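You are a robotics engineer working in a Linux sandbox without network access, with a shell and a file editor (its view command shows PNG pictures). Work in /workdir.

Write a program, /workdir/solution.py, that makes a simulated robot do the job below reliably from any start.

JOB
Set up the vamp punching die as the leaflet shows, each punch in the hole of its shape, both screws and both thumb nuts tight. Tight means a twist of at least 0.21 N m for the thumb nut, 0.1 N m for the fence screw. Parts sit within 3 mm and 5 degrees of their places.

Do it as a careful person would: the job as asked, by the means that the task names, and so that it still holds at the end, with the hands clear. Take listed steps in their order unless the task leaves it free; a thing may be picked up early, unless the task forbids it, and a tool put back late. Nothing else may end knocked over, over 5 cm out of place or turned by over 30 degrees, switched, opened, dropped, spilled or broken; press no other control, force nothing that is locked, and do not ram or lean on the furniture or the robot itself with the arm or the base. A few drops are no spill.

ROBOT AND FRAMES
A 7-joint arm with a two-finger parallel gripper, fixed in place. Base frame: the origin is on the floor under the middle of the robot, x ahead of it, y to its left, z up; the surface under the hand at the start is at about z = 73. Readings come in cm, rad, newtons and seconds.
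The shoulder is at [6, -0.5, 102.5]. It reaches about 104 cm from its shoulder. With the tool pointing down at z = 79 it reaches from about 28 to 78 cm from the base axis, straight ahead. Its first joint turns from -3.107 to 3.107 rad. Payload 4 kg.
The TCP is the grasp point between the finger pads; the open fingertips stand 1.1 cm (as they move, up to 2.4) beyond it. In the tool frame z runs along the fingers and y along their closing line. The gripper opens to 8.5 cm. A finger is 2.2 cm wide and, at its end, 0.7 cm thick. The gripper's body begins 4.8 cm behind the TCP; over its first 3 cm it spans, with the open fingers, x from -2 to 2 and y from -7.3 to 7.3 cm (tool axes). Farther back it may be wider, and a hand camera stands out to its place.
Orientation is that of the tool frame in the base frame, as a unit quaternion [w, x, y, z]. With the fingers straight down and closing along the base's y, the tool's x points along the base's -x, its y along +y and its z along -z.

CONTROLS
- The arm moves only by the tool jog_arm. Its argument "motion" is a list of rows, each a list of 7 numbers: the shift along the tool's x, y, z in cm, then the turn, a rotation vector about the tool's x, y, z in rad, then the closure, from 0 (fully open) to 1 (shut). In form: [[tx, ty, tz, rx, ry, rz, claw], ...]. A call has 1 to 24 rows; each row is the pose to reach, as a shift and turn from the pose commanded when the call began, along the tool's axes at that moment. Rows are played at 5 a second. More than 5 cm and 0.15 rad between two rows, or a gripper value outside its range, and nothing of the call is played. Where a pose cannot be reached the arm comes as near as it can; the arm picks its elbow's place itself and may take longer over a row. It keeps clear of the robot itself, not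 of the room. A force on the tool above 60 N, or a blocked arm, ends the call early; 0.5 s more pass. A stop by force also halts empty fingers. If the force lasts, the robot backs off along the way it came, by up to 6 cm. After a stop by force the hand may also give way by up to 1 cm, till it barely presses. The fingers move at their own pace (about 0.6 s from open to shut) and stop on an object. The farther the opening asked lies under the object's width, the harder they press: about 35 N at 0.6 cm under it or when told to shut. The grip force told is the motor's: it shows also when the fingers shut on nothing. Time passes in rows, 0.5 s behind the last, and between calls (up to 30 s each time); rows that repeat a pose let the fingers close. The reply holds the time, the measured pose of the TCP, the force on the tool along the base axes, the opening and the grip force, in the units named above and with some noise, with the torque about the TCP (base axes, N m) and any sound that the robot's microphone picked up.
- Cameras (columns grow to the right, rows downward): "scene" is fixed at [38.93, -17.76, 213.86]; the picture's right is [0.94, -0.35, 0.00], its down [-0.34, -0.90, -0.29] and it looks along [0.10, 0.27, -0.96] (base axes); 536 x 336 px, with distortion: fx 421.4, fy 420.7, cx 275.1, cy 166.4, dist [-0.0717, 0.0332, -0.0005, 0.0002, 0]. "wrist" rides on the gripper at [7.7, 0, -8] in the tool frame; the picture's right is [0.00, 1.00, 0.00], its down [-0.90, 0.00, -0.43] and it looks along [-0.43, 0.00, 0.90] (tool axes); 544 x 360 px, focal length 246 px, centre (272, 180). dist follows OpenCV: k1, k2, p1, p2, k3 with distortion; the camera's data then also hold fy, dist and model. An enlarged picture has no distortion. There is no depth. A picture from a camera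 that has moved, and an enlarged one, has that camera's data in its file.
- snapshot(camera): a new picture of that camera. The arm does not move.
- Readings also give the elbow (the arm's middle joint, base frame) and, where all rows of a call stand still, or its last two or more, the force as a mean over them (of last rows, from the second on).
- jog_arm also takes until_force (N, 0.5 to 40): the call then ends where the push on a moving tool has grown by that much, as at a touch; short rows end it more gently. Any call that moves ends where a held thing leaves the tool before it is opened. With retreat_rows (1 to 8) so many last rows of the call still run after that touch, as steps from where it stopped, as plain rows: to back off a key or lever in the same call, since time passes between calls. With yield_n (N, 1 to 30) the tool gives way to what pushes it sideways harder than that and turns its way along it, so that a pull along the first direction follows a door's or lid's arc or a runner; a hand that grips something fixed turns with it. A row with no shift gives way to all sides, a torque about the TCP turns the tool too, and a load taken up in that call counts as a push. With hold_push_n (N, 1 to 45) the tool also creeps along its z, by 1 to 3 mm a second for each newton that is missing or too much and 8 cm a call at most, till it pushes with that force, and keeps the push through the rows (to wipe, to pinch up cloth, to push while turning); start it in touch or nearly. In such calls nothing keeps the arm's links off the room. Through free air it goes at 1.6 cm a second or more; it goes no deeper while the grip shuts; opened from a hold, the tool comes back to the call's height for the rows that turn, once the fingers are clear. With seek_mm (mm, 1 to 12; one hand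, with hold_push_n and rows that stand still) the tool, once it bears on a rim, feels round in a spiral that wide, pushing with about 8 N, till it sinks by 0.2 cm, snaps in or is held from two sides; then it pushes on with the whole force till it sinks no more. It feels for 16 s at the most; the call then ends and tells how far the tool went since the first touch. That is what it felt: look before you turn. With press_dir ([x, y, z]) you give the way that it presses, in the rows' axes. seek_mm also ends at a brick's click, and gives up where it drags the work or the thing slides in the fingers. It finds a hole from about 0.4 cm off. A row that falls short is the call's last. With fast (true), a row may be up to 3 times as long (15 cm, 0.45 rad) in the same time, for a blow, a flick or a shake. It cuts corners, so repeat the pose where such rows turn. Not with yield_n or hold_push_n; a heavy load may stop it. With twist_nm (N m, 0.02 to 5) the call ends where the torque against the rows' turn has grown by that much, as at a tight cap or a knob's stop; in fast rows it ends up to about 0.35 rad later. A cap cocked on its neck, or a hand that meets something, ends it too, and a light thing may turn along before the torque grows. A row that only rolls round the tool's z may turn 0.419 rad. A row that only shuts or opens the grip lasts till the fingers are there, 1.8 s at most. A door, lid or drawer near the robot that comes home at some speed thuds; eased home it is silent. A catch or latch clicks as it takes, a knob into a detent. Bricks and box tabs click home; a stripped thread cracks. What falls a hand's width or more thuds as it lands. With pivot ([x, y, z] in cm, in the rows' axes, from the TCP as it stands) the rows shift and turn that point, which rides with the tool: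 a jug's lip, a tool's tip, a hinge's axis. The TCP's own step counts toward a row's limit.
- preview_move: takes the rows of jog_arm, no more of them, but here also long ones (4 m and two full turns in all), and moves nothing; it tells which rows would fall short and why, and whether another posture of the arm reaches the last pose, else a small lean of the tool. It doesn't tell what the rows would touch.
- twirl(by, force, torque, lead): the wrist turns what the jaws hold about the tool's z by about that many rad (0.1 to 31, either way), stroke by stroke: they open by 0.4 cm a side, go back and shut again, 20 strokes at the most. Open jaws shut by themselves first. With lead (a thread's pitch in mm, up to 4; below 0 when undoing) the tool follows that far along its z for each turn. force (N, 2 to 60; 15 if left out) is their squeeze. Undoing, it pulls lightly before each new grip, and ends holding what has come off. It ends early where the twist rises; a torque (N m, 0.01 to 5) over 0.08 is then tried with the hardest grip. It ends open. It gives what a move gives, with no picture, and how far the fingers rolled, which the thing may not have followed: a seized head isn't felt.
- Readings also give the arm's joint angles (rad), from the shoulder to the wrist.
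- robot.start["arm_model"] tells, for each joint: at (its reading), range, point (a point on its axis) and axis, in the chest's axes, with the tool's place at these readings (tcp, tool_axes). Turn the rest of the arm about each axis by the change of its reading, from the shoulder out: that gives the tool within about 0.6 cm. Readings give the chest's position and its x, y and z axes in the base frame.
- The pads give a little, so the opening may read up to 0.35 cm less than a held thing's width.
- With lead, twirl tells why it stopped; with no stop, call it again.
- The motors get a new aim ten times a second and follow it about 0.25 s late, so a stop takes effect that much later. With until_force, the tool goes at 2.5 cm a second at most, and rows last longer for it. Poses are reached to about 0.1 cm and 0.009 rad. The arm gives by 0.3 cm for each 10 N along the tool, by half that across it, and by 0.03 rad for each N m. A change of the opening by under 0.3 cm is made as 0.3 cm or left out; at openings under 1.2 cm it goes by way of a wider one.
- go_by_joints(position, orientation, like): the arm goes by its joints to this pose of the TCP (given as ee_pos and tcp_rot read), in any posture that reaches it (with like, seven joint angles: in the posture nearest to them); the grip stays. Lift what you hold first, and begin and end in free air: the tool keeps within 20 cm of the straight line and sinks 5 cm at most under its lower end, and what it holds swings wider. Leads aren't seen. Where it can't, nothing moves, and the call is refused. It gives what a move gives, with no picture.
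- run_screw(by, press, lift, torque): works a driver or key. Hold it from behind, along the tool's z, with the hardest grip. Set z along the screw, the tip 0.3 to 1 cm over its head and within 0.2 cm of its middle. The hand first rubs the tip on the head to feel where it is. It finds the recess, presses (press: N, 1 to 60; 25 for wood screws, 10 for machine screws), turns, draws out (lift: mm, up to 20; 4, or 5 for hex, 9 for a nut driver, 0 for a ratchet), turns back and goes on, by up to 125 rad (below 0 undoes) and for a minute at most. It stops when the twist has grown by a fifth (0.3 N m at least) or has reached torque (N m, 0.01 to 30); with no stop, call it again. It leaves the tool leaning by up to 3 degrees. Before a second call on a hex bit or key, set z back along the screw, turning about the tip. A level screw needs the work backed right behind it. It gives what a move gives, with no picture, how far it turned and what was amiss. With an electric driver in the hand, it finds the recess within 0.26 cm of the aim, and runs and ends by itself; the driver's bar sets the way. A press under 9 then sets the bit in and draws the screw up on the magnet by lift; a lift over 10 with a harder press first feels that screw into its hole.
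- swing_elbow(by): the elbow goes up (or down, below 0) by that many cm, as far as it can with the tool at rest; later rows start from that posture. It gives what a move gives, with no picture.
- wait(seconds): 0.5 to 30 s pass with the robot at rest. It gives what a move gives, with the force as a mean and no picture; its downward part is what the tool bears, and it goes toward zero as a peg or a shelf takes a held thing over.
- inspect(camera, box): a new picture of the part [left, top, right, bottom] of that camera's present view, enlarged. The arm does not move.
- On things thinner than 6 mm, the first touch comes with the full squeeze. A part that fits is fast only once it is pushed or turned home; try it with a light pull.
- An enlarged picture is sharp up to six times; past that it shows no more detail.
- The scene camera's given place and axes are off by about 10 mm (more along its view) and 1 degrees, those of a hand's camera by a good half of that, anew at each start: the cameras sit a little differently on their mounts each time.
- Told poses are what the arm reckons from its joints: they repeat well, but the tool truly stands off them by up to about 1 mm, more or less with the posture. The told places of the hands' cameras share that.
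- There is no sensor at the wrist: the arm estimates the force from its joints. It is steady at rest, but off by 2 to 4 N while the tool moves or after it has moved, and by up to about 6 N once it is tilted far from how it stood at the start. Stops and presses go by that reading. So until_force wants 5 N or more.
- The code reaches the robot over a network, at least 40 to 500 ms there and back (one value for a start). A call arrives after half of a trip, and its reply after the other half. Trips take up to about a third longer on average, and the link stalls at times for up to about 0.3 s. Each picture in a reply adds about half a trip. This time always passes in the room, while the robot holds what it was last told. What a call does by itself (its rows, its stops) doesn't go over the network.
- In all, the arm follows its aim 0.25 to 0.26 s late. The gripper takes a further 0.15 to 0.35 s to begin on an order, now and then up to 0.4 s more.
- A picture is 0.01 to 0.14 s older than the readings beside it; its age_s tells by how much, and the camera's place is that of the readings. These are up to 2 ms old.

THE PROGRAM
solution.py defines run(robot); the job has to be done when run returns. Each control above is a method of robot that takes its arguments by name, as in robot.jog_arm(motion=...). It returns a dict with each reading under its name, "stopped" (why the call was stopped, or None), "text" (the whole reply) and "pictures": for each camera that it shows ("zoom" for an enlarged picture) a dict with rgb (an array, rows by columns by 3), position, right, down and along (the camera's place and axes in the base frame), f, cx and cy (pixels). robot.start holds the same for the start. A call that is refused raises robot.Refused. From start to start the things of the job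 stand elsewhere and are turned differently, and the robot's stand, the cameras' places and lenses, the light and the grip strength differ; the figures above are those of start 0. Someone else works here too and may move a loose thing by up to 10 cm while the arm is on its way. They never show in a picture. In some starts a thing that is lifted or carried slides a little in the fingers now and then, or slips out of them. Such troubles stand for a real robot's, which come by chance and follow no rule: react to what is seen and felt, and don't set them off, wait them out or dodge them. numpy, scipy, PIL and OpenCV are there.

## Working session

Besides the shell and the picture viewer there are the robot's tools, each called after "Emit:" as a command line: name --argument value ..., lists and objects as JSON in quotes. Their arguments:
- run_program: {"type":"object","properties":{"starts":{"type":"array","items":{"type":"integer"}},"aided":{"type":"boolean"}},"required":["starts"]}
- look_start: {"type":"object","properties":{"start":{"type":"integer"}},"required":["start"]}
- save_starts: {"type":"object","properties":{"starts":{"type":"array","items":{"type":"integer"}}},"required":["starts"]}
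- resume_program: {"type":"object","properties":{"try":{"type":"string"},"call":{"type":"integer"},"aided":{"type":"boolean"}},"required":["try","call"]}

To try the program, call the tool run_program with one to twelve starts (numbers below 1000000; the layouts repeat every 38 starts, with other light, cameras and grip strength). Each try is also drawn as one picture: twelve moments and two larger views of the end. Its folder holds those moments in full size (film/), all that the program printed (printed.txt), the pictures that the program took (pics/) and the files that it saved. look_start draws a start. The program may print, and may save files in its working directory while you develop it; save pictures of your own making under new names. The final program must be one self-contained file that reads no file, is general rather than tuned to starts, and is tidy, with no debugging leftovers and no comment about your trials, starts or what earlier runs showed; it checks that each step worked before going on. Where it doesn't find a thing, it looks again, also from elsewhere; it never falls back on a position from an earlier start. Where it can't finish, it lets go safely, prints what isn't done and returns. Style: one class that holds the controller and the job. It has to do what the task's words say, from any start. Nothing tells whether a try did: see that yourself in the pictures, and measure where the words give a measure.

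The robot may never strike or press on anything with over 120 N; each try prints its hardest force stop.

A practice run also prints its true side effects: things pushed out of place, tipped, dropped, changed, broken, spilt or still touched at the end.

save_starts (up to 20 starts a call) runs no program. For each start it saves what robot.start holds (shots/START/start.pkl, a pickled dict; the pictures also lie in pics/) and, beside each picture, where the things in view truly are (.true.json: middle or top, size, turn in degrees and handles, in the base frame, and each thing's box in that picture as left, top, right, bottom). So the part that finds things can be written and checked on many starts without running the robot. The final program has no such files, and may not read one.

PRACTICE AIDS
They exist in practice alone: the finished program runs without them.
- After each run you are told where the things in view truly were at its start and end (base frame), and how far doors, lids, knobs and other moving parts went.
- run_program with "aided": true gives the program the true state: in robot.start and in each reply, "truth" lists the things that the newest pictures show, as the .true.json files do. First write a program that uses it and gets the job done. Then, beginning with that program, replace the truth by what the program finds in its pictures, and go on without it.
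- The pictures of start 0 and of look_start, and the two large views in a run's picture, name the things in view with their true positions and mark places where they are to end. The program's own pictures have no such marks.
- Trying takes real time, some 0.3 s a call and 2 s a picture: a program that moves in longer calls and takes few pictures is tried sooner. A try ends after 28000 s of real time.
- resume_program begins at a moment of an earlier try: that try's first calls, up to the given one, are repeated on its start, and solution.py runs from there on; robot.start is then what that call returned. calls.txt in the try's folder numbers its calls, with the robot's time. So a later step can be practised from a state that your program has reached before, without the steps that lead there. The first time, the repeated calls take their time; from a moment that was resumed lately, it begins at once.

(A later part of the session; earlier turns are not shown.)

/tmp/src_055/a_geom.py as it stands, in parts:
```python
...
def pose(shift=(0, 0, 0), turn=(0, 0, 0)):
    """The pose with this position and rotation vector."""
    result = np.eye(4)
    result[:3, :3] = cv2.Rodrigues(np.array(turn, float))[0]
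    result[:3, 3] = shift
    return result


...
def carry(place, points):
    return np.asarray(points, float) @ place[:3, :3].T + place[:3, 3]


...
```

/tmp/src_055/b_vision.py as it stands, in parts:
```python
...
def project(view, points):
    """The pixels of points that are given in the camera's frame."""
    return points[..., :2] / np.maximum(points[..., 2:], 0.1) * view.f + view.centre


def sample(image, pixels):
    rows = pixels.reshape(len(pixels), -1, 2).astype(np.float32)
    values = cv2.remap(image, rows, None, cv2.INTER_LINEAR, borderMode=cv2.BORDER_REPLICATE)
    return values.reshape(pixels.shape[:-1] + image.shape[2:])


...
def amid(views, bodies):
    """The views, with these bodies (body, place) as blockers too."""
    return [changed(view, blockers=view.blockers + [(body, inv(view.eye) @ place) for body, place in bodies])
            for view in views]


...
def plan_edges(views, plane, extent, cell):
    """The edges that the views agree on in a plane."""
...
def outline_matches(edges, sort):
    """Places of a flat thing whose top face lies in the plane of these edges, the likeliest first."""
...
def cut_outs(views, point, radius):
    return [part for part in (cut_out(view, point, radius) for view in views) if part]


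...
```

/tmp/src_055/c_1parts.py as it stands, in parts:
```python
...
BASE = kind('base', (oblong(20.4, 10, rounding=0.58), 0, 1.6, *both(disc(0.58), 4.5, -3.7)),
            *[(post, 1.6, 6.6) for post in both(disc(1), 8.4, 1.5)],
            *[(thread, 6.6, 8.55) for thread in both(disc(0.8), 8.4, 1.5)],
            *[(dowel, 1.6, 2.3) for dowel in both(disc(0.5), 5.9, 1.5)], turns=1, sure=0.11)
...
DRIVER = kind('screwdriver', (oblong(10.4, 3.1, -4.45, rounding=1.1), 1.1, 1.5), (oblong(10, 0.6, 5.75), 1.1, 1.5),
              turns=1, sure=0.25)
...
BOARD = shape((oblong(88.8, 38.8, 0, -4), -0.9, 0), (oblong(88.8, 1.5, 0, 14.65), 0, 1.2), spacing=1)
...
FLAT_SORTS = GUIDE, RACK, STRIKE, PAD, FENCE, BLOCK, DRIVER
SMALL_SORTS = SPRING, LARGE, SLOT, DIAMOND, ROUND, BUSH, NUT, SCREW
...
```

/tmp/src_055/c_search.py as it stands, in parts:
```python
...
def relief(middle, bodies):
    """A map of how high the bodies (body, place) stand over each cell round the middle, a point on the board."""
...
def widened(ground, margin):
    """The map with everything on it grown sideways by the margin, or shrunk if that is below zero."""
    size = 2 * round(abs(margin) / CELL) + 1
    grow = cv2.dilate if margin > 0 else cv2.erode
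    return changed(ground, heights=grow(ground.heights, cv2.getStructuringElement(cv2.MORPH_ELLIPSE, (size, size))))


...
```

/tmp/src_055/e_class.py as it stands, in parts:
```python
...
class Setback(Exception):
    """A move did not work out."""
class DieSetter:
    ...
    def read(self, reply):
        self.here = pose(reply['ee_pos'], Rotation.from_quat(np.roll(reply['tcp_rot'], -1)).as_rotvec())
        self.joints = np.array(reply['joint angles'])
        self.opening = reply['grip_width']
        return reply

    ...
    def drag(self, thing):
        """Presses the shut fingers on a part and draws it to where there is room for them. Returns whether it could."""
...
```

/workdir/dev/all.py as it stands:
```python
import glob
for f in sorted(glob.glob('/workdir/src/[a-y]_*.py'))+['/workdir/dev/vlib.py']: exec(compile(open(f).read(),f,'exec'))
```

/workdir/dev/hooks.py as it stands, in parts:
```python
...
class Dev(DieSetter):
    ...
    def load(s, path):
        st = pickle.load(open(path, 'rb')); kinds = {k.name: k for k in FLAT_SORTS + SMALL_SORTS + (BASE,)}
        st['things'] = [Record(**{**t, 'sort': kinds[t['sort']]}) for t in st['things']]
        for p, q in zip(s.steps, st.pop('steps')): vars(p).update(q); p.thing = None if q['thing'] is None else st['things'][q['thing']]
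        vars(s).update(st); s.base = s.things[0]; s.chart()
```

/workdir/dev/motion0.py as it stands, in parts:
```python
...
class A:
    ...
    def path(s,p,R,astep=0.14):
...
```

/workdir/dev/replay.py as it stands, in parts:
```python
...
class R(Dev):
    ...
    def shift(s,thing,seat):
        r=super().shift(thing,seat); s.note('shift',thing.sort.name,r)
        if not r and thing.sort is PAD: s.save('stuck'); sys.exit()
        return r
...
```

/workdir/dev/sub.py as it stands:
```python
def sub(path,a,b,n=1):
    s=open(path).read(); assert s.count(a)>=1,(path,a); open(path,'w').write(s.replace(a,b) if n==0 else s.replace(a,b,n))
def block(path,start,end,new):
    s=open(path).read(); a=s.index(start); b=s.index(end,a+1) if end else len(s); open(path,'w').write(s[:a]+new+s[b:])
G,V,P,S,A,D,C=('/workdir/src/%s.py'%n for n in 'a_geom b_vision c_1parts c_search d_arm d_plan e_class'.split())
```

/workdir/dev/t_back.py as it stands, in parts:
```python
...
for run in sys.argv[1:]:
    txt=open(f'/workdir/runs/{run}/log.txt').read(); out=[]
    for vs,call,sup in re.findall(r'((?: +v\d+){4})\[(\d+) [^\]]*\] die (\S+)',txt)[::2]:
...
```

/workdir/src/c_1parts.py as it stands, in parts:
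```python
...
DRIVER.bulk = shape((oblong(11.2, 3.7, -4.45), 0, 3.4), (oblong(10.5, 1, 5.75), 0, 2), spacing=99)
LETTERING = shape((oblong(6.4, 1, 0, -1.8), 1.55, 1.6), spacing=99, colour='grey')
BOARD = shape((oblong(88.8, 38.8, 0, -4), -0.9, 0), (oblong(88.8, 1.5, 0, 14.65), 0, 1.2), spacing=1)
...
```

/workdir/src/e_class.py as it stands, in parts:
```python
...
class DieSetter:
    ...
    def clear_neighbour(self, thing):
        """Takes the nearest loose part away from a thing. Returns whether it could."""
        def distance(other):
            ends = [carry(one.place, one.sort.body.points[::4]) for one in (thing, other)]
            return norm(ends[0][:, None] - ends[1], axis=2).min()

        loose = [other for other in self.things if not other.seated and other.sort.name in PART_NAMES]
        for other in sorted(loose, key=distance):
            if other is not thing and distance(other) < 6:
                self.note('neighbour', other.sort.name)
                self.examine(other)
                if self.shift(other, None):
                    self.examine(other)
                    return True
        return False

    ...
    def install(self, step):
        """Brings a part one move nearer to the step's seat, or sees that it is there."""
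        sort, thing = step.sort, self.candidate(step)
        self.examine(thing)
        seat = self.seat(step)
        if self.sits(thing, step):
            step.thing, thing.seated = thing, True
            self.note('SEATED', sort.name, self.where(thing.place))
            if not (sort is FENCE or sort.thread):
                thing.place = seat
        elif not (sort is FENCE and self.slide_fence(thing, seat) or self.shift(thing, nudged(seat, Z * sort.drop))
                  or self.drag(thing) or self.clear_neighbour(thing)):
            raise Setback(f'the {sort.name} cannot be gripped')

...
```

View /tmp/m.png

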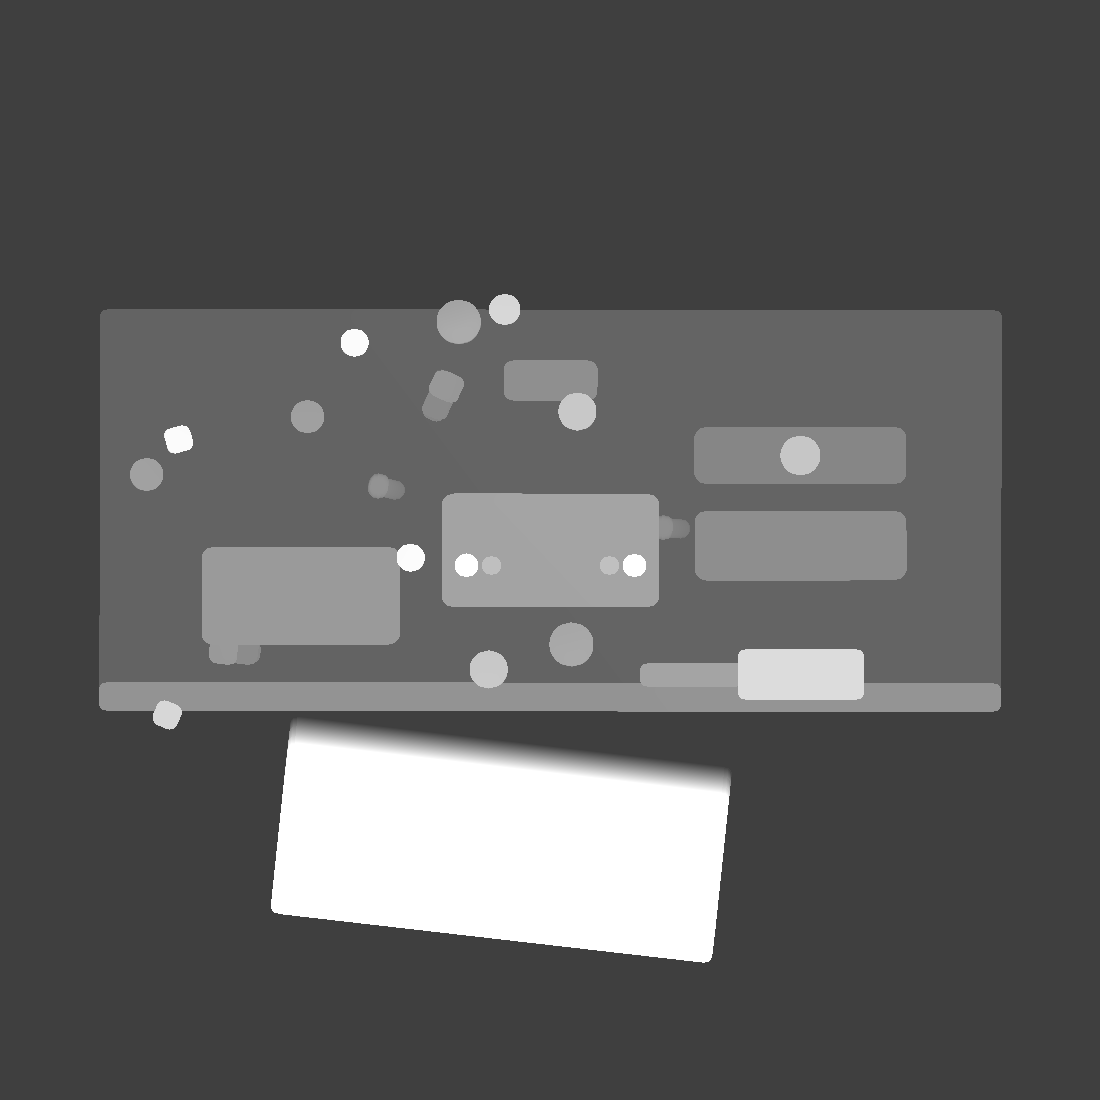

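```bash
cd /workdir; sed -n 50,218p src/c_search.py; cat > /tmp/drv.py <<'E'
exec(open('/workdir/dev/all.py').read())
import pickle,glob,collections
class U(pickle.Unpickler):
    def find_class(s,m,n):
        try: return super().find_class(m,n)
        except Exception: return globals()[n]
n=0;bad=0
for f in sorted(glob.glob('/workdir/runs/0[23]*/state_s*.pkl')):
    try: st=U(open(f,'rb')).load(); b=st['board']
    except Exception as e: continue
    d=[t for t in st['things'] if t['sort']=='screwdriver']; n+=1
    P=[(np.round((inv(b)@t['place'])[:3,3],1).tolist(),t['trusted']) for t in d]
    if len(P)!=1 or norm(np.array(P[0][0][:2])-(-24.7,-18))>1.5: bad+=1; print(f[14:],P)
print(n,bad)
E
export OPENBLAS_NUM_THREADS=1; python3 /tmp/drv.py
```

```text
        result += [pose(turn=Z * heading) @ pose(turn=Y * tilt) @ pose(turn=Z * spin)
                   for heading in circle_of(max(1, round(24 * np.sin(tilt)))) for spin in spins]
    return result


def unrest(sort, place, ground):
    """How far (cm) a thing at this place is from resting on the ground: afloat, sunk in or off its balance."""
    points = carry(place, sort.body.points)
    depth = sunk(ground, points)
    beside = height_at(ground, points + 0.25 * np.array([X, Y, -X, -Y, 0 * Z])[:, None]).max(0)
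    touching = np.float32(points[points[:, 2] + depth < beside + 0.2, :2])
    inside = cv2.pointPolygonTest(cv2.convexHull(touching), carry(place, sort.balance)[:2], True)
    return max(0, abs(depth) - 0.25) + max(0, -inside - 0.2)


def recognise(views, sort, spot, ground):
    """The support and the pose of a small part that rests on the ground near the spot."""
    views = cut_outs(views, spot, 5)
    tilts = [0, 82, 90, 180]
    if np.ptp(height_at(ground, spot + grid_of(0.5, 2.5, 2.5, 0))) > 0.3:
        tilts += [20, 40, 60, 110]
    places = [pose(spot) @ turn @ pose(-sort.spot) for turn in attitudes(sort, deg(tilts))]
    shifts = np.tile(grid_of(0.16, 0.8, 0.8, 0), (len(places), 1, 1))
    for place, shift in zip(places, shifts):
        shift[:, 2] = sunk(ground, carry(place, sort.body.points[::3]) + shift[:, None])
    scores = slide(views, sort.body, places, shifts, 0.11)
    places = [nudged(place, shift[score.argmax()]) for place, shift, score in zip(places, shifts, scores)]
    scores = scores.max(1) - [0.3 * unrest(sort, place, ground) for place in places]
    fits = []
    for i in np.argsort(-scores)[:5]:
        support, place = refine(views, sort.body, places[i], (0.3, 0.3, 0.1, 0.1, 0.1, 0.2), (0.25, 0.18, 0.12, 0.08))
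        fits.append((support * min(1, 0.2 + 0.4 * len(views)) - 0.25 * unrest(sort, place, ground), place))
    return best_of(fits)


def leads(views, sort, count, area, extent, ground):
    """Spots where small parts of a sort may be: first those beside the known things, then those on the flat ones."""
    search = area, extent, np.arange(-0.3, 11, 0.7), sort.colour, np.ptp(sort.outline[:, 0])
    yield from spots(views, *search)[:count + 9]
    flat = [id(other.bulk) for other in (BASE, *FLAT_SORTS)]
    found = spots([changed(view, blockers=[pair for pair in view.blockers if id(pair[0]) not in flat])
                   for view in views], *search)
    low, high = height_at(ground, found), height_at(widened(ground, 1), found)
    yield from found[(high > ground.level + 0.3) & (found[:, 2] > low - 0.3) & (found[:, 2] < high + 3.5)][:12]


def find_small(views, sort, count, area, extent, ground):
    """Likely (support, pose) of small parts of a sort over an area; it goes on till count of them are clear."""
    found, width = [], np.ptp(sort.outline[:, 0])
    for spot in leads(views, sort, count, area, extent, ground):
        known = [carry(place, sort.spot) for support, place in found if support >= sort.sure]
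        if all(norm((other - spot)[:2]) > width / 2 for other in known):
            found = distinct(sort, found + [recognise(views, sort, spot, ground)])
        if sum(support > sort.sure + 0.07 for support, _ in found) >= count:
            break
    return found


def distinct(sort, fits):
    """The fits, best first, less those that have their middle or their head where a better one has."""
    kept, marks = [], [sort.body.middle, sort.spot]
    for support, place in sorted(fits, key=lambda fit: -fit[0]):
        if all((norm(carry(place, marks) - carry(other, marks), axis=1) > (1.25, 1)).all() for _, other in kept):
            kept.append((support, place))
    return kept


def find_flat(views, edges_at, sort, ground):
    """The support and the pose of a flat thing, given the edges at each height. It may lie askew on something."""
    fits = []
    for rise in (0, 0.7, 1.4, 2.2, 3.1, 4, 5, 6.2, 7.3, 8.4)[:1 if sort is DRIVER else None]:
        places = outline_matches(edges_at(1 + rise), sort)
        if not rise:
            places = [place for place in places if abs(sunk(ground, carry(place, [sort.balance * (1, 1, 0)]))) < 0.7]
        for place in places[:10 if sort.turns == 1 else 6]:
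            seeing = [view for view in views if len(contour(view, sort.body, inv(view.eye) @ place)[0]) > 20]
            tilt = 0.1 * bool(rise)
            support, place = refine(seeing, sort.body, place, (0.5, 0.5, 0.3, tilt, tilt, 0.05),
                                    (0.6, 0.6, 0.4, 0.3, 0.2, 0.15) if rise else (0.4, 0.3, 0.15))
            depth = np.percentile(sunk(ground, carry(place, sort.body.points)[:, None]), 75)
            fits.append((support - 0.5 * max(0, depth - 0.35), place))
        if fits and best_of(fits)[0] > sort.sure + 0.08:
            break
    return sorted(fits, key=lambda fit: -fit[0])[:1]


def stances(sort, place):
    """The place, and for a screw that stands in a hole there the ways in which it may lean."""
    angles = deg([6, 12, 17] if sort is SCREW and place[2, 2] > 0.9 else [])
    return [place] + [pose(place[:3, 3], (*lean, 0)) for angle in angles for lean in disc(2 * angle, corners=12)]


def find_seated(views, sort, seat):
    """The support and the pose of a part in a seat; a screw or nut may have gone down from there."""
    shifts = grid_of(0.12, 0.24, 0.24, 0.72 if sort.thread else 0.12)
    guess = best_pose(views, sort.body, stances(sort, seat), shifts[shifts[:, 2] < 0.3], 0.1)
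    return best_of(refine(views, sort.body, place, (0.2, 0.2, 0.3, 0.05, 0.05, 0.05), (0.3, 0.2, 0.1))
                   for place in (seat, guess))


def find_base(views, area, extent):
    """Likely (support, pose) of the die's base, which stands somewhere on this area."""
    edges = plan_edges(views, area @ pose(Z * BASE.grip[1]), extent, 0.4)
    return [refine(views, BASE.body, place, (1, 1, 1, 0, 0, 0.05), (0.8, 0.6, 0.4, 0.3, 0.2))
            for place in outline_matches(edges, BASE)[:14]]


def track(views, sort, place):
    """The support and the pose of a flat thing that may have been pushed a little over what it lies on."""
    turned = [nudged(place, turn=Z * angle) for angle in deg(np.arange(-6, 7, 1.5))]
    stayed, pushed = (refine(views, sort.body, guess, (0.3, 0.3, 0, 0, 0, 0.03), (0.25, 0.15, 0.1, 0.06))
                      for guess in (place, best_pose(views, sort.body, turned, grid_of(0.15, 1.5, 1.5, 0), 0.12)))
    return pushed if pushed[0] > stayed[0] + 0.02 else stayed


def steadied(view, whole, place):
    """The view with its eye moved sideways till the whole view from there shows the die's base at this place."""
    seen = inv(whole.eye) @ place
    shift = align([(whole, BASE.body, lambda shift: pose((*shift, 0)) @ seen)], (0.05, 0.05), (0.15, 0.1, 0.06))[0]
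    return changed(view, eye=view.eye @ pose((*-shift, 0)))


def locate(views, sort, place, ground):
    """The support and the pose of a thing that is seen closely, about at this place."""
    def fit(guess):
        return refine(views, sort.body, guess, (0.2, 0.2, 0.2, 0.1, 0.1, 0.1), (0.2, 0.12, 0.08, 0.08))

    shifts = grid_of(0.12, 0.6, 0.6, 0.6)
    nearby = best_pose(views, sort.body, stances(sort, place), shifts, 0.08, 0.15 * norm(shifts[:, :2], axis=1))
    fits = [fit(place), fit(nearby)]
    if not sort.colour and best_of(fits)[0] < sort.sure + 0.15:
        fits.append(fit(track(views, sort, place)[1]))
    if sort.colour and (best_of(fits)[0] < sort.sure + 0.1 or abs(place[2, 2]) < 0.95):
        area = pose((*carry(place, sort.body.middle)[:2] - 4, ground.level))
        fits += find_small(views, sort, 1, area, (8, 8), ground)[:1]
    support, place = best_of(fits)
    if sort is NUT:
        # Seen from its flat side a nut fits well either way up: only the edge of its boss tells.
        fits = sorted([(support, place), fit(place @ pose(2 * sort.spot, X * np.pi))], key=lambda one: one[1][2, 2])
        upright = refine(views, BOSS, fits[0][1], (0.05, 0.05, 0.05, 0, 0, 0), (0.1, 0.08))[0] < 0.17
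        support, place = fits[int(upright)] if abs(place[2, 2]) > 0.8 else best_of(fits)
    return support, place


def settled(views, sort, place, ground):
    """The pose put quite upright and down on the ground, if it is about so."""
    upward = place[:3, 2] * np.sign(place[2, 2])
    if upward[2] > np.cos(deg(9)) and np.ptp(sort.outline @ place[2, :2]) < 0.42:
        place = nudged(place @ pose(sort.body.middle), turn=turn_onto(upward, Z)) @ pose(-sort.body.middle)
    depth = sunk(ground, carry(place, sort.body.points))
    place = nudged(place, Z * depth * (abs(depth) < (0.33 if sort.colour else 0.45)))
    return refine(views, sort.body, place, (0.1, 0.1, 0, 0, 0, 0.05), (0.1, 0.08))[1]


def find_in_hand(view, sort, expected, pinch, downs):
    """The pose of a held part that may have slid down between the pads, or turned round the pinch.

    Its weight has pulled it along the directions downs. A slide along the line of sight cannot be told.
    """
    sight = unit(carry(expected, sort.spot) - view.eye[:3, 3])
    ways = [unit(down * (1, 0, 1)) for down in downs if norm(np.cross(unit(down * (1, 0, 1)), sight)) > 0.4]
    shifts = np.array([0 * Z] + [way * length for way in ways for length in np.arange(-0.15, 1.3, 0.05)])
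    angles = np.zeros(1) if sort.colour else deg(np.arange(-12, 13))
    places = [pose(pinch, Y * angle) @ pose(-pinch) @ expected for angle in angles]
    scores = slide([view], sort.body, places, [shifts] * len(places), 0.07)
    scores -= 0.05 * norm(shifts, axis=1) + 0.1 * abs(angles[:, None])
    unmoved = scores[abs(angles) < deg(1.5)][:, norm(shifts, axis=1) < 0.22].max()
    angle, shift = np.unravel_index(scores.argmax(), scores.shape)
    return nudged(places[angle], shifts[shift]) if scores.max() > unmoved + 0.04 else expected
022_start10/state_s2.pkl [([-15.7, 12.4, -0.5], np.True_)]
022_start10/state_s4.pkl [([-5.0, 15.7, -0.3], np.True_)]
022_start14/state_s2.pkl [([18.6, 15.7, -0.4], np.True_)]
022_start16/state_s4.pkl [([-3.3, 15.7, -0.3], np.True_)]
022_start9/state_s6.pkl [([-3.2, 15.7, -0.3], np.True_)]
022_start9/state_s8.pkl [([4.9, 15.7, -0.3], np.True_)]
023_start1/state_s2.pkl [([20.7, 15.7, -0.5], np.True_)]
023_start1/state_s4.pkl [([-5.0, 15.7, -0.6], np.True_)]
023_start1/state_s6.pkl [([11.5, 15.7, -0.4], np.True_)]
023_start1/state_s7.pkl [([30.4, 15.7, -0.3], np.True_)]
023_start1/state_s8.pkl [([-3.2, 15.7, -0.6], np.True_)]
023_start10/state_s2.pkl [([-15.0, 12.4, -0.4], np.True_)]
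023_start10/state_s4.pkl [([-6.0, 15.7, -0.4], np.True_)]
023_start14/state_s2.pkl [([18.6, 15.7, -0.5], np.True_)]
023_start15/state_s4.pkl [([-19.7, 15.7, -0.4], np.True_)]
023_start15/state_s6.pkl [([0.5, 15.7, -0.4], np.True_)]
023_start17/state_s2.pkl [([-14.5, 15.7, -0.4], np.True_)]
023_start17/state_s3.pkl [([10.0, 15.6, -0.3], np.True_)]
023_start18/state_s4.pkl [([5.8, 15.6, -0.3], np.True_)]
023_start6/state_s2.pkl [([-6.5, 15.7, -0.2], np.True_)]
023_start9/state_s4.pkl [([6.6, 15.7, -0.3], np.True_)]
026_start1/state_s2.pkl [([21.3, 15.7, -0.4], np.True_)]
026_start12/state_s2.pkl [([-12.7, 15.7, -0.3], np.True_)]
026_start21/state_s2.pkl [([34.8, 15.7, -0.4], np.True_)]
026_start28/state_s2.pkl [([-21.8, 13.8, -0.5], np.True_)]
029_start47/state_s2.pkl [([5.5, 15.7, -0.5], np.True_)]
029_start54/state_s4.pkl [([6.7, 15.7, -0.4], np.True_)]
029_start54/state_s6.pkl [([-5.1, 15.7, -0.5], np.True_)]
034_start30/state_s2.pkl [([-18.0, 15.7, -0.5], np.True_)]
034_start34/state_s6.pkl [([11.0, 15.7, -0.3], np.True_)]
034_start35/state_s2.pkl [([0.4, 15.7, -0.5], np.True_)]
034_start48/state_s2.pkl [([-8.1, 15.7, -0.4], np.True_)]
034_start48/state_s4.pkl [([-4.0, 15.7, -0.4], np.True_)]
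034_start48/state_s6.pkl [([-10.0, 15.7, -0.4], np.True_)]
190 34
```

```bash
cd /workdir && cat src/b_vision.py | sed -n 1,312p
```

```text
# ---------------------------------------------------------------- pictures

def project(view, points):
    """The pixels of points that are given in the camera's frame."""
    return points[..., :2] / np.maximum(points[..., 2:], 0.1) * view.f + view.centre


def sample(image, pixels):
    rows = pixels.reshape(len(pixels), -1, 2).astype(np.float32)
    values = cv2.remap(image, rows, None, cv2.INTER_LINEAR, borderMode=cv2.BORDER_REPLICATE)
    return values.reshape(pixels.shape[:-1] + image.shape[2:])


def tones(view):
    """The picture on a logarithmic scale, where an edge is as strong in the shade as in the light."""
    return cv2.GaussianBlur(np.log(view.rgb + np.float32(30)), (0, 0), 0.8)


def contour(view, body, place):
    """The body's visible edge samples: points (its frame), pixels, outward normals, and which bound its colour.

    The body's place and those of the view's blockers (body, place) are given in the camera's frame.
    """
    seen, outline = facing_edges(body, inv(place)[:3, 3])
    points = carry(place, body.points[seen])
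    pixels = project(view, points)
    along, outward = (project(view, points + 0.01 * way[seen] @ place[:3, :3].T) - pixels
                      for way in (body.along, body.face_a + body.face_b))
    normals = unit(along) @ [[0, 1], [-1, 0]]
    normals[(normals * outward).sum(1) < 0] *= -1
    keep = (pixels > 4).all(1) & (pixels < np.array(view.rgb.shape[1::-1]) - 5).all(1)
    keep &= norm(along, axis=1) * points[:, 2] / view.f > 0.002
    sight = unit(carry(place, body.middle))
    for blocker, spot in view.blockers:
        middle = carry(spot, blocker.middle)
        if norm(middle - (middle @ sight) * sight) < blocker.radius + body.radius:
            back = inv(spot)
            keep[keep] = ~hidden(carry(back, points[keep]), back[:3, 3], blocker)
    return body.points[seen][keep], pixels[keep], normals[keep], (outline & body.painted[seen])[keep]


def nearest_edges(image, pixels, normals, reach):
    """How far along each normal the likeliest edge lies, and how clear it is (0 to 1)."""
    steps = np.arange(-np.ceil(reach) - 2, np.ceil(reach) + 3)
    lines = pixels[:, None] + steps[:, None] * normals[:, None]
    aside = normals[:, None] @ [[0, 1], [-1, 0]]
    left, middle, right = (sample(image, lines + k * aside) for k in (-1, 0, 1))
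    band = (left + middle + right) / 3
    across = norm(band[:, 2:] - band[:, :-2], axis=2)
    lengthwise = norm(right - left, axis=2)[:, 1:-1]
    clear = (across - lengthwise).clip(0)
    clear = (clear / (across + 0.12))[:, 1:-1]
    before, here, after = across[:, :-2], across[:, 1:-1], across[:, 2:]
    steps = steps[2:-2]
    clear = clear * ((here >= before) & (here > after))
    best = np.arange(len(pixels)), (clear * np.exp(-(steps / reach) ** 2)).argmax(1)
    fraction = (after - before)[best] / np.maximum(2 * (2 * here - before - after)[best], 1e-6)
    return steps[best[1]] + fraction.clip(-0.5, 0.5), clear[best]


def align(sightings, spread, reaches):
    """Finds the figures that bring bodies onto their edges in pictures.

    A sighting is (view, body, place), where place(figures) is the body's pose in the camera's frame.
    The figures are expected within spread of zero; reaches are the search ranges (cm) of the rounds.
    Returns the figures and, for each sighting, how well its visible samples lie on edges and their number.
    """
    spread = np.array(spread, float)
    figures = np.zeros(len(spread))
    images = [tones(view) for view, *_ in sightings]
    for reach in (*reaches, 0):
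        matches, support = [], []
        for image, (view, body, place) in zip(images, sightings):
            spot = place(figures)
            points, pixels, normals, _ = contour(view, body, spot)
            if len(points) < 4:
                support.append((0, 0))
                continue
            scale = view.f / norm(carry(spot, body.middle))
            span = max(2.0, max(reach, 0.04) * scale)
            offsets, clear = nearest_edges(image, pixels, normals, span)
            support.append(((clear * np.exp(-(offsets / span) ** 2)).mean(), len(points)))
            slopes = [((project(view, carry(place(figures + step), points)) - pixels) * normals).sum(1) / 1e-3
                      for step in np.diag(spread * 1e-3)] if reach else []
            matches.append((np.transpose(slopes), offsets, clear, np.full(len(points), span)))
        if not reach or not matches:
            break
        slopes, offsets, clear, span = (np.concatenate(column) for column in zip(*matches))
        step = np.zeros(len(spread))
        for _ in range(4):
            weights = clear / span ** 2 / (1 + (3 * (offsets - slopes @ step) / span) ** 2)
            step = np.linalg.solve(slopes.T * weights @ slopes + np.eye(len(spread)),
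                                   slopes.T * weights @ offsets - figures / spread)
        figures = figures + step * spread
    return figures, np.reshape(support, (-1, 2)).T


def edge_field(image, blur):
    """Thin edges as their doubled direction times their clearness, spread over blur pixels."""
    gx, gy = (cv2.Sobel(image, cv2.CV_32F, *order, scale=0.25) for order in ((1, 0), (0, 1)))
    cos, sin, power = ((a * b).sum(2) for a, b in ((gx - gy, gx + gy), (2 * gx, gy), (np.hypot(gx, gy),) * 2))
    strength = np.sqrt(power)
    angle = np.arctan2(sin, cos) / 2
    grid = np.dstack(np.meshgrid(*map(np.arange, image.shape[1::-1])))
    step = np.dstack([np.cos(angle), np.sin(angle)])
    ridge = (strength >= sample(strength, grid + step)) & (strength > sample(strength, grid - step))
    field = np.dstack([cos, sin]) * (ridge / (power + 0.15 ** 2))[..., None]
    return cv2.GaussianBlur(field.astype(np.float32), (0, 0), blur) * blur * 2.5


def doubled(normals):
    return np.c_[normals[:, 0] ** 2 - normals[:, 1] ** 2, 2 * normals[:, 0] * normals[:, 1]]


def grid_of(step, *reaches):
    """Shifts a step apart, up to the given reach along each axis."""
    return np.array(list(product(*[step * np.arange(-round(r / step), round(r / step) + 1) for r in reaches])))


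def colour_field(view, colour, blur):
    """Which way this colour fades in the picture, spread over blur pixels; 1 where it ends at once."""
    image = cv2.GaussianBlur(np.float32(tint(view, colour)), (0, 0), blur)
    return np.dstack([cv2.Sobel(image, cv2.CV_32F, *order, scale=-0.31 * blur) for order in ((1, 0), (0, 1))])


def slide(views, body, places, shifts, blur):
    """Rates how well the body lies on edges at each of the places, moved by each of that place's shifts."""
    total, count = np.zeros(np.shape(shifts)[:2]), np.zeros((len(places), 1))
    for view in views:
        back = inv(view.eye)
        width = max(1, blur * view.scale)
        field = edge_field(tones(view), width)
        if body.colour:
            field = np.dstack([field, colour_field(view, body.colour, width)])
        for i, place in enumerate(places):
            points, _, normals, bounding = contour(view, body, back @ place)
            if len(points):
                pattern = np.c_[doubled(normals), normals * bounding[:, None] / max(bounding.mean(), 0.3)]
                moved = carry(back @ place, points) + (shifts[i] @ back[:3, :3].T)[:, None]
                total[i] += (sample(field, project(view, moved)) * pattern[:, :field.shape[2]]).sum((1, 2))
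                count[i] += len(points)
    return total / (count + 10)


def standing_out(views, body, place):
    """How much more of its colour the views show just inside the body's outline than just outside (up to 1)."""
    steps, offsets = [], np.array([[-0.2], [-0.1], [0.15], [0.3]])
    for view in views:
        _, pixels, normals, bounding = contour(view, body, inv(view.eye) @ place)
        if bounding.any():
            lines = pixels[bounding, None] + view.scale * offsets * normals[bounding, None]
            steps.extend(sample(tint(view, body.colour), lines) @ [0.5, 0.5, -0.5, -0.5])
    return np.sum(steps) / (len(steps) + 10)


def best_pose(views, body, places, shifts, blur, costs=0):
    scores = slide(views, body, places, [shifts] * len(places), blur) - costs
    place, shift = np.unravel_index(scores.argmax(), scores.shape)
    return nudged(places[place], shifts[shift])


def plan_view(view, image, plane, size, cell):
    """The image as it falls on a plane, in cells from the plane's origin on."""
    onto = (inv(view.eye) @ plane)[:3, [0, 1, 3]] * (cell, cell, 1)
    lens = np.array([[view.f, 0, view.centre[0]], [0, view.f, view.centre[1]], [0, 0, 1]])
    return cv2.warpPerspective(image, lens @ onto, size, flags=cv2.INTER_LINEAR | cv2.WARP_INVERSE_MAP)


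def sameness(before, after, plane, radius):
    """How alike two views show the patch of a plane within this radius of its origin, from -1 to 1."""
    cell = radius / 50
    area, patch = (plan_view(view, cv2.GaussianBlur(tones(view).mean(2), (0, 0), 1.2),
                             plane @ pose(-half * cell * (X + Y)), (2 * half, 2 * half), cell)
                   for view, half in ((after, 50), (before, 28)))
    return cv2.matchTemplate(area, patch, cv2.TM_CCOEFF_NORMED).max()


def amid(views, bodies):
    """The views, with these bodies (body, place) as blockers too."""
    return [changed(view, blockers=view.blockers + [(body, inv(view.eye) @ place) for body, place in bodies])
            for view in views]


def open_pixels(view, colour=None):
    """1 where no blocker is in the picture, or none of this colour."""
    mask = np.ones(view.rgb.shape[:2], np.float32)
    for body, place in view.blockers:
        for corners in body.corners if colour in (None, body.colour) else []:
            cv2.fillConvexPoly(mask, cv2.convexHull(project(view, carry(place, corners)).astype(np.int32)), 0)
    return mask


def plan_edges(views, plane, extent, cell):
    """The edges that the views agree on in a plane."""
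    size = tuple(2 * int(length / cell) for length in extent)
    field, cover = np.zeros((size[1], size[0], 2), np.float32), np.zeros(size[::-1], np.float32)
    for view in views:
        image, valid = (plan_view(view, layer, plane, size, cell / 2) for layer in (tones(view), open_pixels(view)))
        valid = cv2.erode(valid, np.ones((7, 7))) > 0.99
        field += edge_field(image, 1.6) * valid[..., None]
        cover += valid
    field = cv2.resize(field / (cover + 0.3)[..., None], None, fx=0.5, fy=0.5, interpolation=cv2.INTER_AREA)
    return Record(field=field, plane=plane @ pose((cell / 4, cell / 4, 0)), cell=cell)


def outline_matches(edges, sort):
    """Places of a flat thing whose top face lies in the plane of these edges, the likeliest first."""
    body, height = sort.body, sort.grip[1]
    rim = (abs(body.points[:, 2] - height) < 1e-6) & (body.face_b[:, 2] > 0.5)
    points, normals = body.points[rim] / edges.cell, np.cross(body.along[rim], Z)
    half = int(norm(points[:, :2], axis=1).max()) + 2
    field = np.pad(edges.field, ((half, half), (half, half), (0, 0)))
    best, best_angle = np.zeros((2, *edges.field.shape[:2]))
    for angle in np.arange(0, np.pi * (2 if sort.turns == 1 else 1), 1.5 / half):
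        turn = pose(turn=Z * angle)
        x, y = np.round(carry(turn, points)[:, :2] + half).astype(int).T
        pattern = np.zeros((2 * half + 1, 2 * half + 1, 2), np.float32)
        np.add.at(pattern, (y, x), doubled(carry(turn, normals)) / len(points))
        score = cv2.matchTemplate(field, pattern, cv2.TM_CCORR)
        best_angle[score > best] = angle
        best = np.maximum(best, score)
    peaks = np.argwhere(best == ndimage.maximum_filter(best, 7))
    return [edges.plane @ pose((x * edges.cell, y * edges.cell, -height), Z * (best_angle[y, x] + half_turn))
            for y, x in peaks[np.argsort(-best[tuple(peaks.T)])[:60]]
            for half_turn in ((0, np.pi) if sort.turns == 1 else (0,))]


def refine(views, body, place, spread, reaches):
    """Moves the body onto its edges, by about spread (shift, turn about its middle) along the outer axes.

    Returns how well the views bear it out (its support, 0 to 1) and its place.
    """
    centred = place @ pose(body.middle)

    def moved(figures):
        return nudged(centred, figures[:3], figures[3:]) @ pose(-body.middle)

    sightings = [(view, body, lambda figures, back=inv(view.eye): back @ moved(figures)) for view in views]
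    figures, (support, count) = align(sightings, np.maximum(spread, 1e-4), reaches)
    support = support @ count / max(count.sum() + 10, 0.25 * len(body.points))
    if body.colour:
        support = 0.8 * support + 0.55 * standing_out(views, body, moved(figures))
    return support, moved(figures)


def best_of(fits):
    return max(fits, key=lambda fit: fit[0])


def cut_out(view, point, radius):
    """The part of a view round this point, or None if the point is not in it."""
    seen = carry(inv(view.eye), point)
    middle, size = project(view, seen), np.array(view.rgb.shape[1::-1])
    border = 0.8 * view.f / seen[2]
    if seen[2] < 8 or (middle < border).any() or (middle > size - border).any():
        return None
    half = radius * view.f / seen[2] + 8
    left, top = (middle - half).clip(0).astype(int)
    right, bottom = (middle + half).astype(int)
    return changed(view, rgb=view.rgb[top:bottom, left:right], centre=view.centre - (left, top))


def cut_outs(views, point, radius):
    return [part for part in (cut_out(view, point, radius) for view in views) if part]


HUES = {'red': (8, 20, 0.08, 0.4), 'bronze': (48, 16, 0.2, 0.45), 'gold': (78, 16, 0.28, 0.68),
        'green': (150, 24, 0.13, 0.35), 'blue': (217, 28, 0.1, 0.33)}


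def tint(view, colour):
    """How much each pixel looks like this colour, from 0 to 1.

    Black, which is bluish, is told by being paler and darker than what is round it; grey by being paler or glinting.
    """
    def usual(layer, size):
        step = max(1, round(view.scale * size / 9))
        return cv2.resize(ndimage.median_filter(layer[step // 2::step, step // 2::step], 9), layer.shape[::-1])

    red, green, blue = cv2.split(tones(changed(view, rgb=np.minimum(view.rgb * view.balance, 255))))
    purity, hue = cv2.cartToPolar(red - green, green - blue + 0.07 * (colour == 'black'))
    if colour == 'black':
        paler, darker = 1.6 - purity / (0.6 * usual(purity, 7.2) + 0.01), (usual(green, 7.2) - green) / 0.3
        return paler.clip(0, 1) * (darker + 0.7).clip(0.25, 1)
    if colour == 'grey':
        around, patch = usual(purity, 3.2), np.ones([max(3, round(0.35 * view.scale) | 1)] * 2)
        glint = cv2.morphologyEx(green, cv2.MORPH_CLOSE, patch) - cv2.morphologyEx(green, cv2.MORPH_OPEN, patch)
        paler = ((around - purity) / (0.5 * around + 0.06)).clip(0, 1)
        return ((0.2 - purity) / 0.12).clip(0, 1) * (paler + 5 * glint - 0.3).clip(0, 1) * open_pixels(view, colour)
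    middle, width, weak, strong = HUES[colour]
    return np.exp(-(wrap(hue - deg(middle)) / deg(width)) ** 4) * ((purity - weak) / (strong - weak)).clip(0, 1)


def spots(views, plane, extent, heights, colour, size, cell=0.2):
    """Points above a plane where the views agree on a spot of this colour and size, the clearest first."""
    cells = tuple(int(length / cell) for length in extent)
    total, cover = np.zeros((2, len(heights), cells[1], cells[0]), np.float32)
    for view in views:
        free = cv2.erode(open_pixels(view), np.ones((5, 5)))
        layers = np.dstack([cv2.GaussianBlur(tint(view, colour) * free, (0, 0), 1.2), free])
        for i, height in enumerate(heights):
            flat = plan_view(view, layers, plane @ pose(Z * height), cells, cell)
            total[i] += flat[..., 0]
            cover[i] += flat[..., 1]
    mean = total / np.maximum(cover, 2.5)
    mean = np.array([cv2.GaussianBlur(layer, (0, 0), 0.25 * size / cell) - cv2.GaussianBlur(layer, (0, 0), size / cell)
                     for layer in mean ** 1.5])
    peaks = np.argwhere((mean == ndimage.maximum_filter(mean, (3, 5, 5))) & (mean > 0.015))
    peaks = peaks[np.argsort(-mean[tuple(peaks.T)])]
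    return carry(plane, np.c_[peaks[:, 2] * cell, peaks[:, 1] * cell, heights[peaks[:, 0]]])
```

```bash
cd /workdir && cat > /tmp/e.py <<'E'
exec(open('/workdir/dev/sub.py').read())
sub(S,'''def find_flat(views, edges_at, sort, ground):''','''def banding(views, place):
    """How many times as bright as its black middle the views show both yellow ends of the screwdriver's handle."""
    marks, ratios = carry(place, HANDLE_MARKS), [0]
    for view in cut_outs(views, marks[1], 7):
        butt, middle, neck = sample(view.rgb, project(view, carry(inv(view.eye), marks)))[:, 0] + 30.0
        ratios.append(min(butt, neck) / middle)
    return np.percentile(ratios, 70)


def find_flat(views, edges_at, sort, ground):''')
sub(P,'''LETTERING = ''','''HANDLE_MARKS = (-8.9, 0, 2), (-4.8, 0, 2.5), (-0.5, 0, 2)
LETTERING = ''')
E
python3 /tmp/e.py; cat > dev/t_driver.py <<'E'
exec(open('/workdir/dev/all.py').read())
import pickle,glob,re,sys
class U(pickle.Unpickler):
    def find_class(s,m,n):
        try: return super().find_class(m,n)
        except Exception: return globals()[n]
KINDS={k.name:k for k in FLAT_SORTS+SMALL_SORTS+(BASE,)}
def surveys(pat):
    for f in sorted(glob.glob(f'/workdir/runs/{pat}/state_s*.pkl')):
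        d=f.rsplit('/',1)[0]; N=int(re.findall(r's(\d+)\.pkl',f)[0]); log=open(d+'/log.txt').read()
        K=int(re.findall(r'   v(\d+)',log[:log.index(f'STATE s{N} ')])[-1]); n=(24 if (N-1)%3==2 else 18)+4*(N>1)
        st=U(open(f,'rb')).load()
        yield f[14:],st,[Record(**U(open(d+'/v%03d.pkl'%k,'rb')).load()) for k in range(K-n+1,K+1)]
if sys.argv[1]=='band':
  for name,st,views in surveys(sys.argv[2]):
    b=st['board']; area=b@pose((-54,-27,0))
    places=outline_matches(plan_edges(views,area@pose(Z*1),(108,46),0.3),DRIVER)
    sc=np.array([banding(views,p) for p in places]); loc=[inv(b)@p for p in places]
    true=np.array([norm(l[:2,3]-(-24.7,-18))<1 and l[0,0]>.9 for l in loc]); near=np.array([norm(carry(l,(-4.45,0,0))[:2]-(-29.1,-18))<3 for l in loc])
    print(name,'rank',np.flatnonzero(true),'true',sc[true].round(2),'flipped',sc[near&~true].round(1)[:3],'false max',sc[~near].max().round(2),flush=True)
E
export OPENBLAS_NUM_THREADS=1; time python3 dev/t_driver.py band '034*'
```

```text
034_start15/state_s1.pkl rank [0] true [1.44] flipped [0.8 1.1 0.9] false max 1.42
034_start15/state_s2.pkl rank [0] true [1.4] flipped [0.8 1.2 0.9] false max 1.88
034_start15/state_s3.pkl rank [0] true [1.39] flipped [0.8 1.  0.9] false max 1.4
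034_start29/state_s1.pkl rank [0] true [1.74] flipped [0.7 1.3 1.1] false max 1.37
034_start29/state_s2.pkl rank [0] true [2.24] flipped [1. 1.] false max 2.18
034_start30/state_s1.pkl rank [0] true [1.55] flipped [1.  1.2 1. ] false max 1.5
034_start30/state_s2.pkl rank [0] true [1.27] flipped [1.  1.2 1.1] false max 1.49
034_start31/state_s1.pkl rank [0] true [2.04] flipped [1.  1.2 1. ] false max 1.42
034_start31/state_s2.pkl rank [0] true [2.27] flipped [0.9 1. ] false max 1.81
034_start32/state_s1.pkl rank [0] true [1.94] flipped [0.8 1.2 1.2] false max 1.37
034_start32/state_s2.pkl rank [0] true [1.75] flipped [1.  1.1 1.3] false max 1.57
034_start33/state_s1.pkl rank [0] true [2.17] flipped [0.9 1.  1.2] false max 1.51
034_start33/state_s2.pkl rank [0] true [1.02] flipped [0.9 1.1 1.1] false max 1.35
034_start34/state_s1.pkl rank [0] true [1.99] flipped [0.8 1.  1. ] false max 1.45
034_start34/state_s2.pkl rank [0] true [0.98] flipped [1.  1.2 1.2] false max 1.39
034_start34/state_s3.pkl rank [0] true [1.63] flipped [1.  1.1 0.9] false max 1.44
034_start34/state_s4.pkl rank [0] true [0.97] flipped [1.  1.5 1.1] false max 1.85
034_start34/state_s5.pkl rank [0] true [1.54] flipped [0.8 1.  1. ] false max 1.15
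034_start34/state_s6.pkl rank [0] true [1.1] flipped [0.8 1.1 1.1] false max 1.59
034_start35/state_s1.pkl rank [0] true [1.71] flipped [0.9 1.2 0.9] false max 1.36
034_start35/state_s2.pkl rank [0] true [2.26] flipped [1.  1.1 1.2] false max 1.78
034_start35/state_s3.pkl rank [0] true [1.34] flipped [1.1 1.  0.9] false max 1.62
034_start36/state_s1.pkl rank [0] true [1.7] flipped [0.8 1.2 1. ] false max 1.38
034_start37/state_s1.pkl rank [0] true [1.72] flipped [1. 1. 1.] false max 1.47
034_start37/state_s2.pkl rank [0] true [1.25] flipped [0.9 1.2 1.4] false max 1.41
034_start37/state_s3.pkl rank [0] true [1.52] flipped [0.9 1. ] false max 1.92
034_start48/state_s1.pkl rank [0] true [1.92] flipped [0.9 1.1 1.1] false max 1.43
034_start48/state_s2.pkl rank [0] true [1.52] flipped [1. 1.] false max 1.58
034_start48/state_s3.pkl rank [0] true [1.42] flipped [1.  1.  0.9] false max 1.25
034_start48/state_s4.pkl rank [0] true [2.18] flipped [1. 1.] false max 1.71
034_start48/state_s5.pkl rank [0] true [1.95] flipped [0.9 1.2 1.1] false max 1.31
034_start48/state_s6.pkl rank [0] true [1.6] flipped [0.9 1. ] false max 1.35
034_start88/state_s1.pkl rank [0] true [2.13] flipped [0.8 1.  1.7] false max 1.38
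034_start88/state_s2.pkl rank [0] true [1.75] flipped [1.  1.  1.2] false max 1.89
real	1m5.660s
user	1m0.793s
sys	0m4.961s
```

```bash
cd /workdir && cp /tmp/src_055/c_search.py /tmp/src_055/c_1parts.py src/ && cat > /tmp/e.py <<'E'
exec(open('/workdir/dev/sub.py').read())
sub(S,'''        for place in places[:10 if sort.turns == 1 else 6]:''','''        # The screwdriver's long edges also fit the board's rail, so only its best outline is followed up.
        for place in places[:1 if sort is DRIVER else 10 if sort.turns == 1 else 6]:''')
sub(C,'''            raise Setback(f'the {sort.name} cannot be gripped')''','''            step.tries, self.outdated = step.tries + 1, True
            raise Setback(f'the {sort.name} cannot be gripped')''')
sub(C,'''                if self.shift(other, None):
''','''                if self.shift(other, None) or self.drag(other):
''')
E
python3 /tmp/e.py; cat >> dev/t_driver.py <<'E'
if sys.argv[1]=='find':
  n=0;S=[]
  for name,st,views in surveys(sys.argv[2]):
    b=st['board']; area=b@pose((-54,-27,0))
    bodies=[(KINDS[t['sort']].bulk,t['place']) for t in st['things'] if t['trusted'] and t['sort']!='screwdriver' and (t['seated'] or not KINDS[t['sort']].colour)]
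    ground=widened(relief(b[:3,3],[(BOARD,b)]+bodies),-.1)
    fits=find_flat(amid(views,bodies),lambda h:plan_edges(views,area@pose(Z*h),(108,46),0.3),DRIVER,ground); n+=1
    l=inv(b)@fits[0][1]; S.append(fits[0][0])
    if norm(l[:2,3]-(-24.7,-18))>1.2 or l[0,0]<.9 or fits[0][0]<.25: print(name,round(fits[0][0],2),l[:3,3].round(1),l[0,0].round(1),flush=True)
  print(n,np.percentile(S,[0,10,50,100]).round(2))
E
export OPENBLAS_NUM_THREADS=1; (python3 dev/t_driver.py find '03[4]*' & python3 dev/t_driver.py find '02[69]*'; wait)
```

```text
34 [0.32 0.33 0.38 0.44]
54 [0.32 0.34 0.4  0.46]
```

```bash
cd /workdir; cat > dev/punches.py <<'E'
import glob,cv2,numpy as np,os,sys,json
ims=[]
for d in sorted(sum((glob.glob(f'/workdir/runs/{p}_start*') for p in sys.argv[1:]),[])):
    if 'is set up' not in open(d+'/printed.txt').read(): continue
    fs=sorted(glob.glob(d+'/pics/*_zoom.png'),key=lambda f:int(os.path.basename(f).split('_')[0]))
    for f in fs[::-1]:
        im=cv2.imread(f); h,s,v=cv2.split(cv2.cvtColor(im,cv2.COLOR_BGR2HSV))
        g=((h>50)&(h<80)&(s>110)&(v>50))[110:260,150:400].sum(); b=((h>95)&(h<120)&(s>90)&(v>70))[110:260,150:400].sum(); r=(((h<6)|(h>174))&(s>110)&(v>70))[110:260,200:350].sum()
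        if min(g,b,r)>150 and json.load(open(f[:-3]+'json'))['f']<700: break
    im=cv2.resize(im[20:340,32:512],(420,280)); cv2.putText(im,d.split('start')[1]+' '+os.path.basename(f)[:4],(5,20),0,0.7,(0,0,255),2); ims.append(im)
while len(ims)%3: ims.append(ims[0]*0)
cv2.imwrite('/tmp/m.png',np.vstack([np.hstack(ims[i:i+3]) for i in range(0,len(ims),3)]))
E
python3 dev/punches.py 055 056; for d in runs/05[56]_start*; do echo $d twirls $(grep -c twirl $d/calls.txt) inspects $(grep -c inspect $d/calls.txt) longgaps $(awk '{if($2-p>18 && $4!="twirl")n++; p=$2}END{print n}' $d/calls.txt); done
```

```text
runs/055_start1001 twirls 13 inspects 327 longgaps 2
runs/055_start1012 twirls 12 inspects 271 longgaps 1
runs/056_start2014 twirls 12 inspects 263 longgaps 2
runs/056_start2017 twirls 13 inspects 321 longgaps 3
runs/056_start2020 twirls 13 inspects 307 longgaps 2
runs/056_start2023 twirls 12 inspects 339 longgaps 4
runs/056_start2027 twirls 13 inspects 279 longgaps 1
runs/056_start2029 twirls 12 inspects 275 longgaps 1
runs/056_start2032 twirls 12 inspects 303 longgaps 2
runs/056_start2035 twirls 0 inspects 166 longgaps 2
runs/056_start2040 twirls 12 inspects 308 longgaps 1
runs/056_start2043 twirls 12 inspects 380 longgaps 5
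runs/056_start2046 twirls 12 inspects 302 longgaps 2
runs/056_start2049 twirls 15 inspects 283 longgaps 1
```

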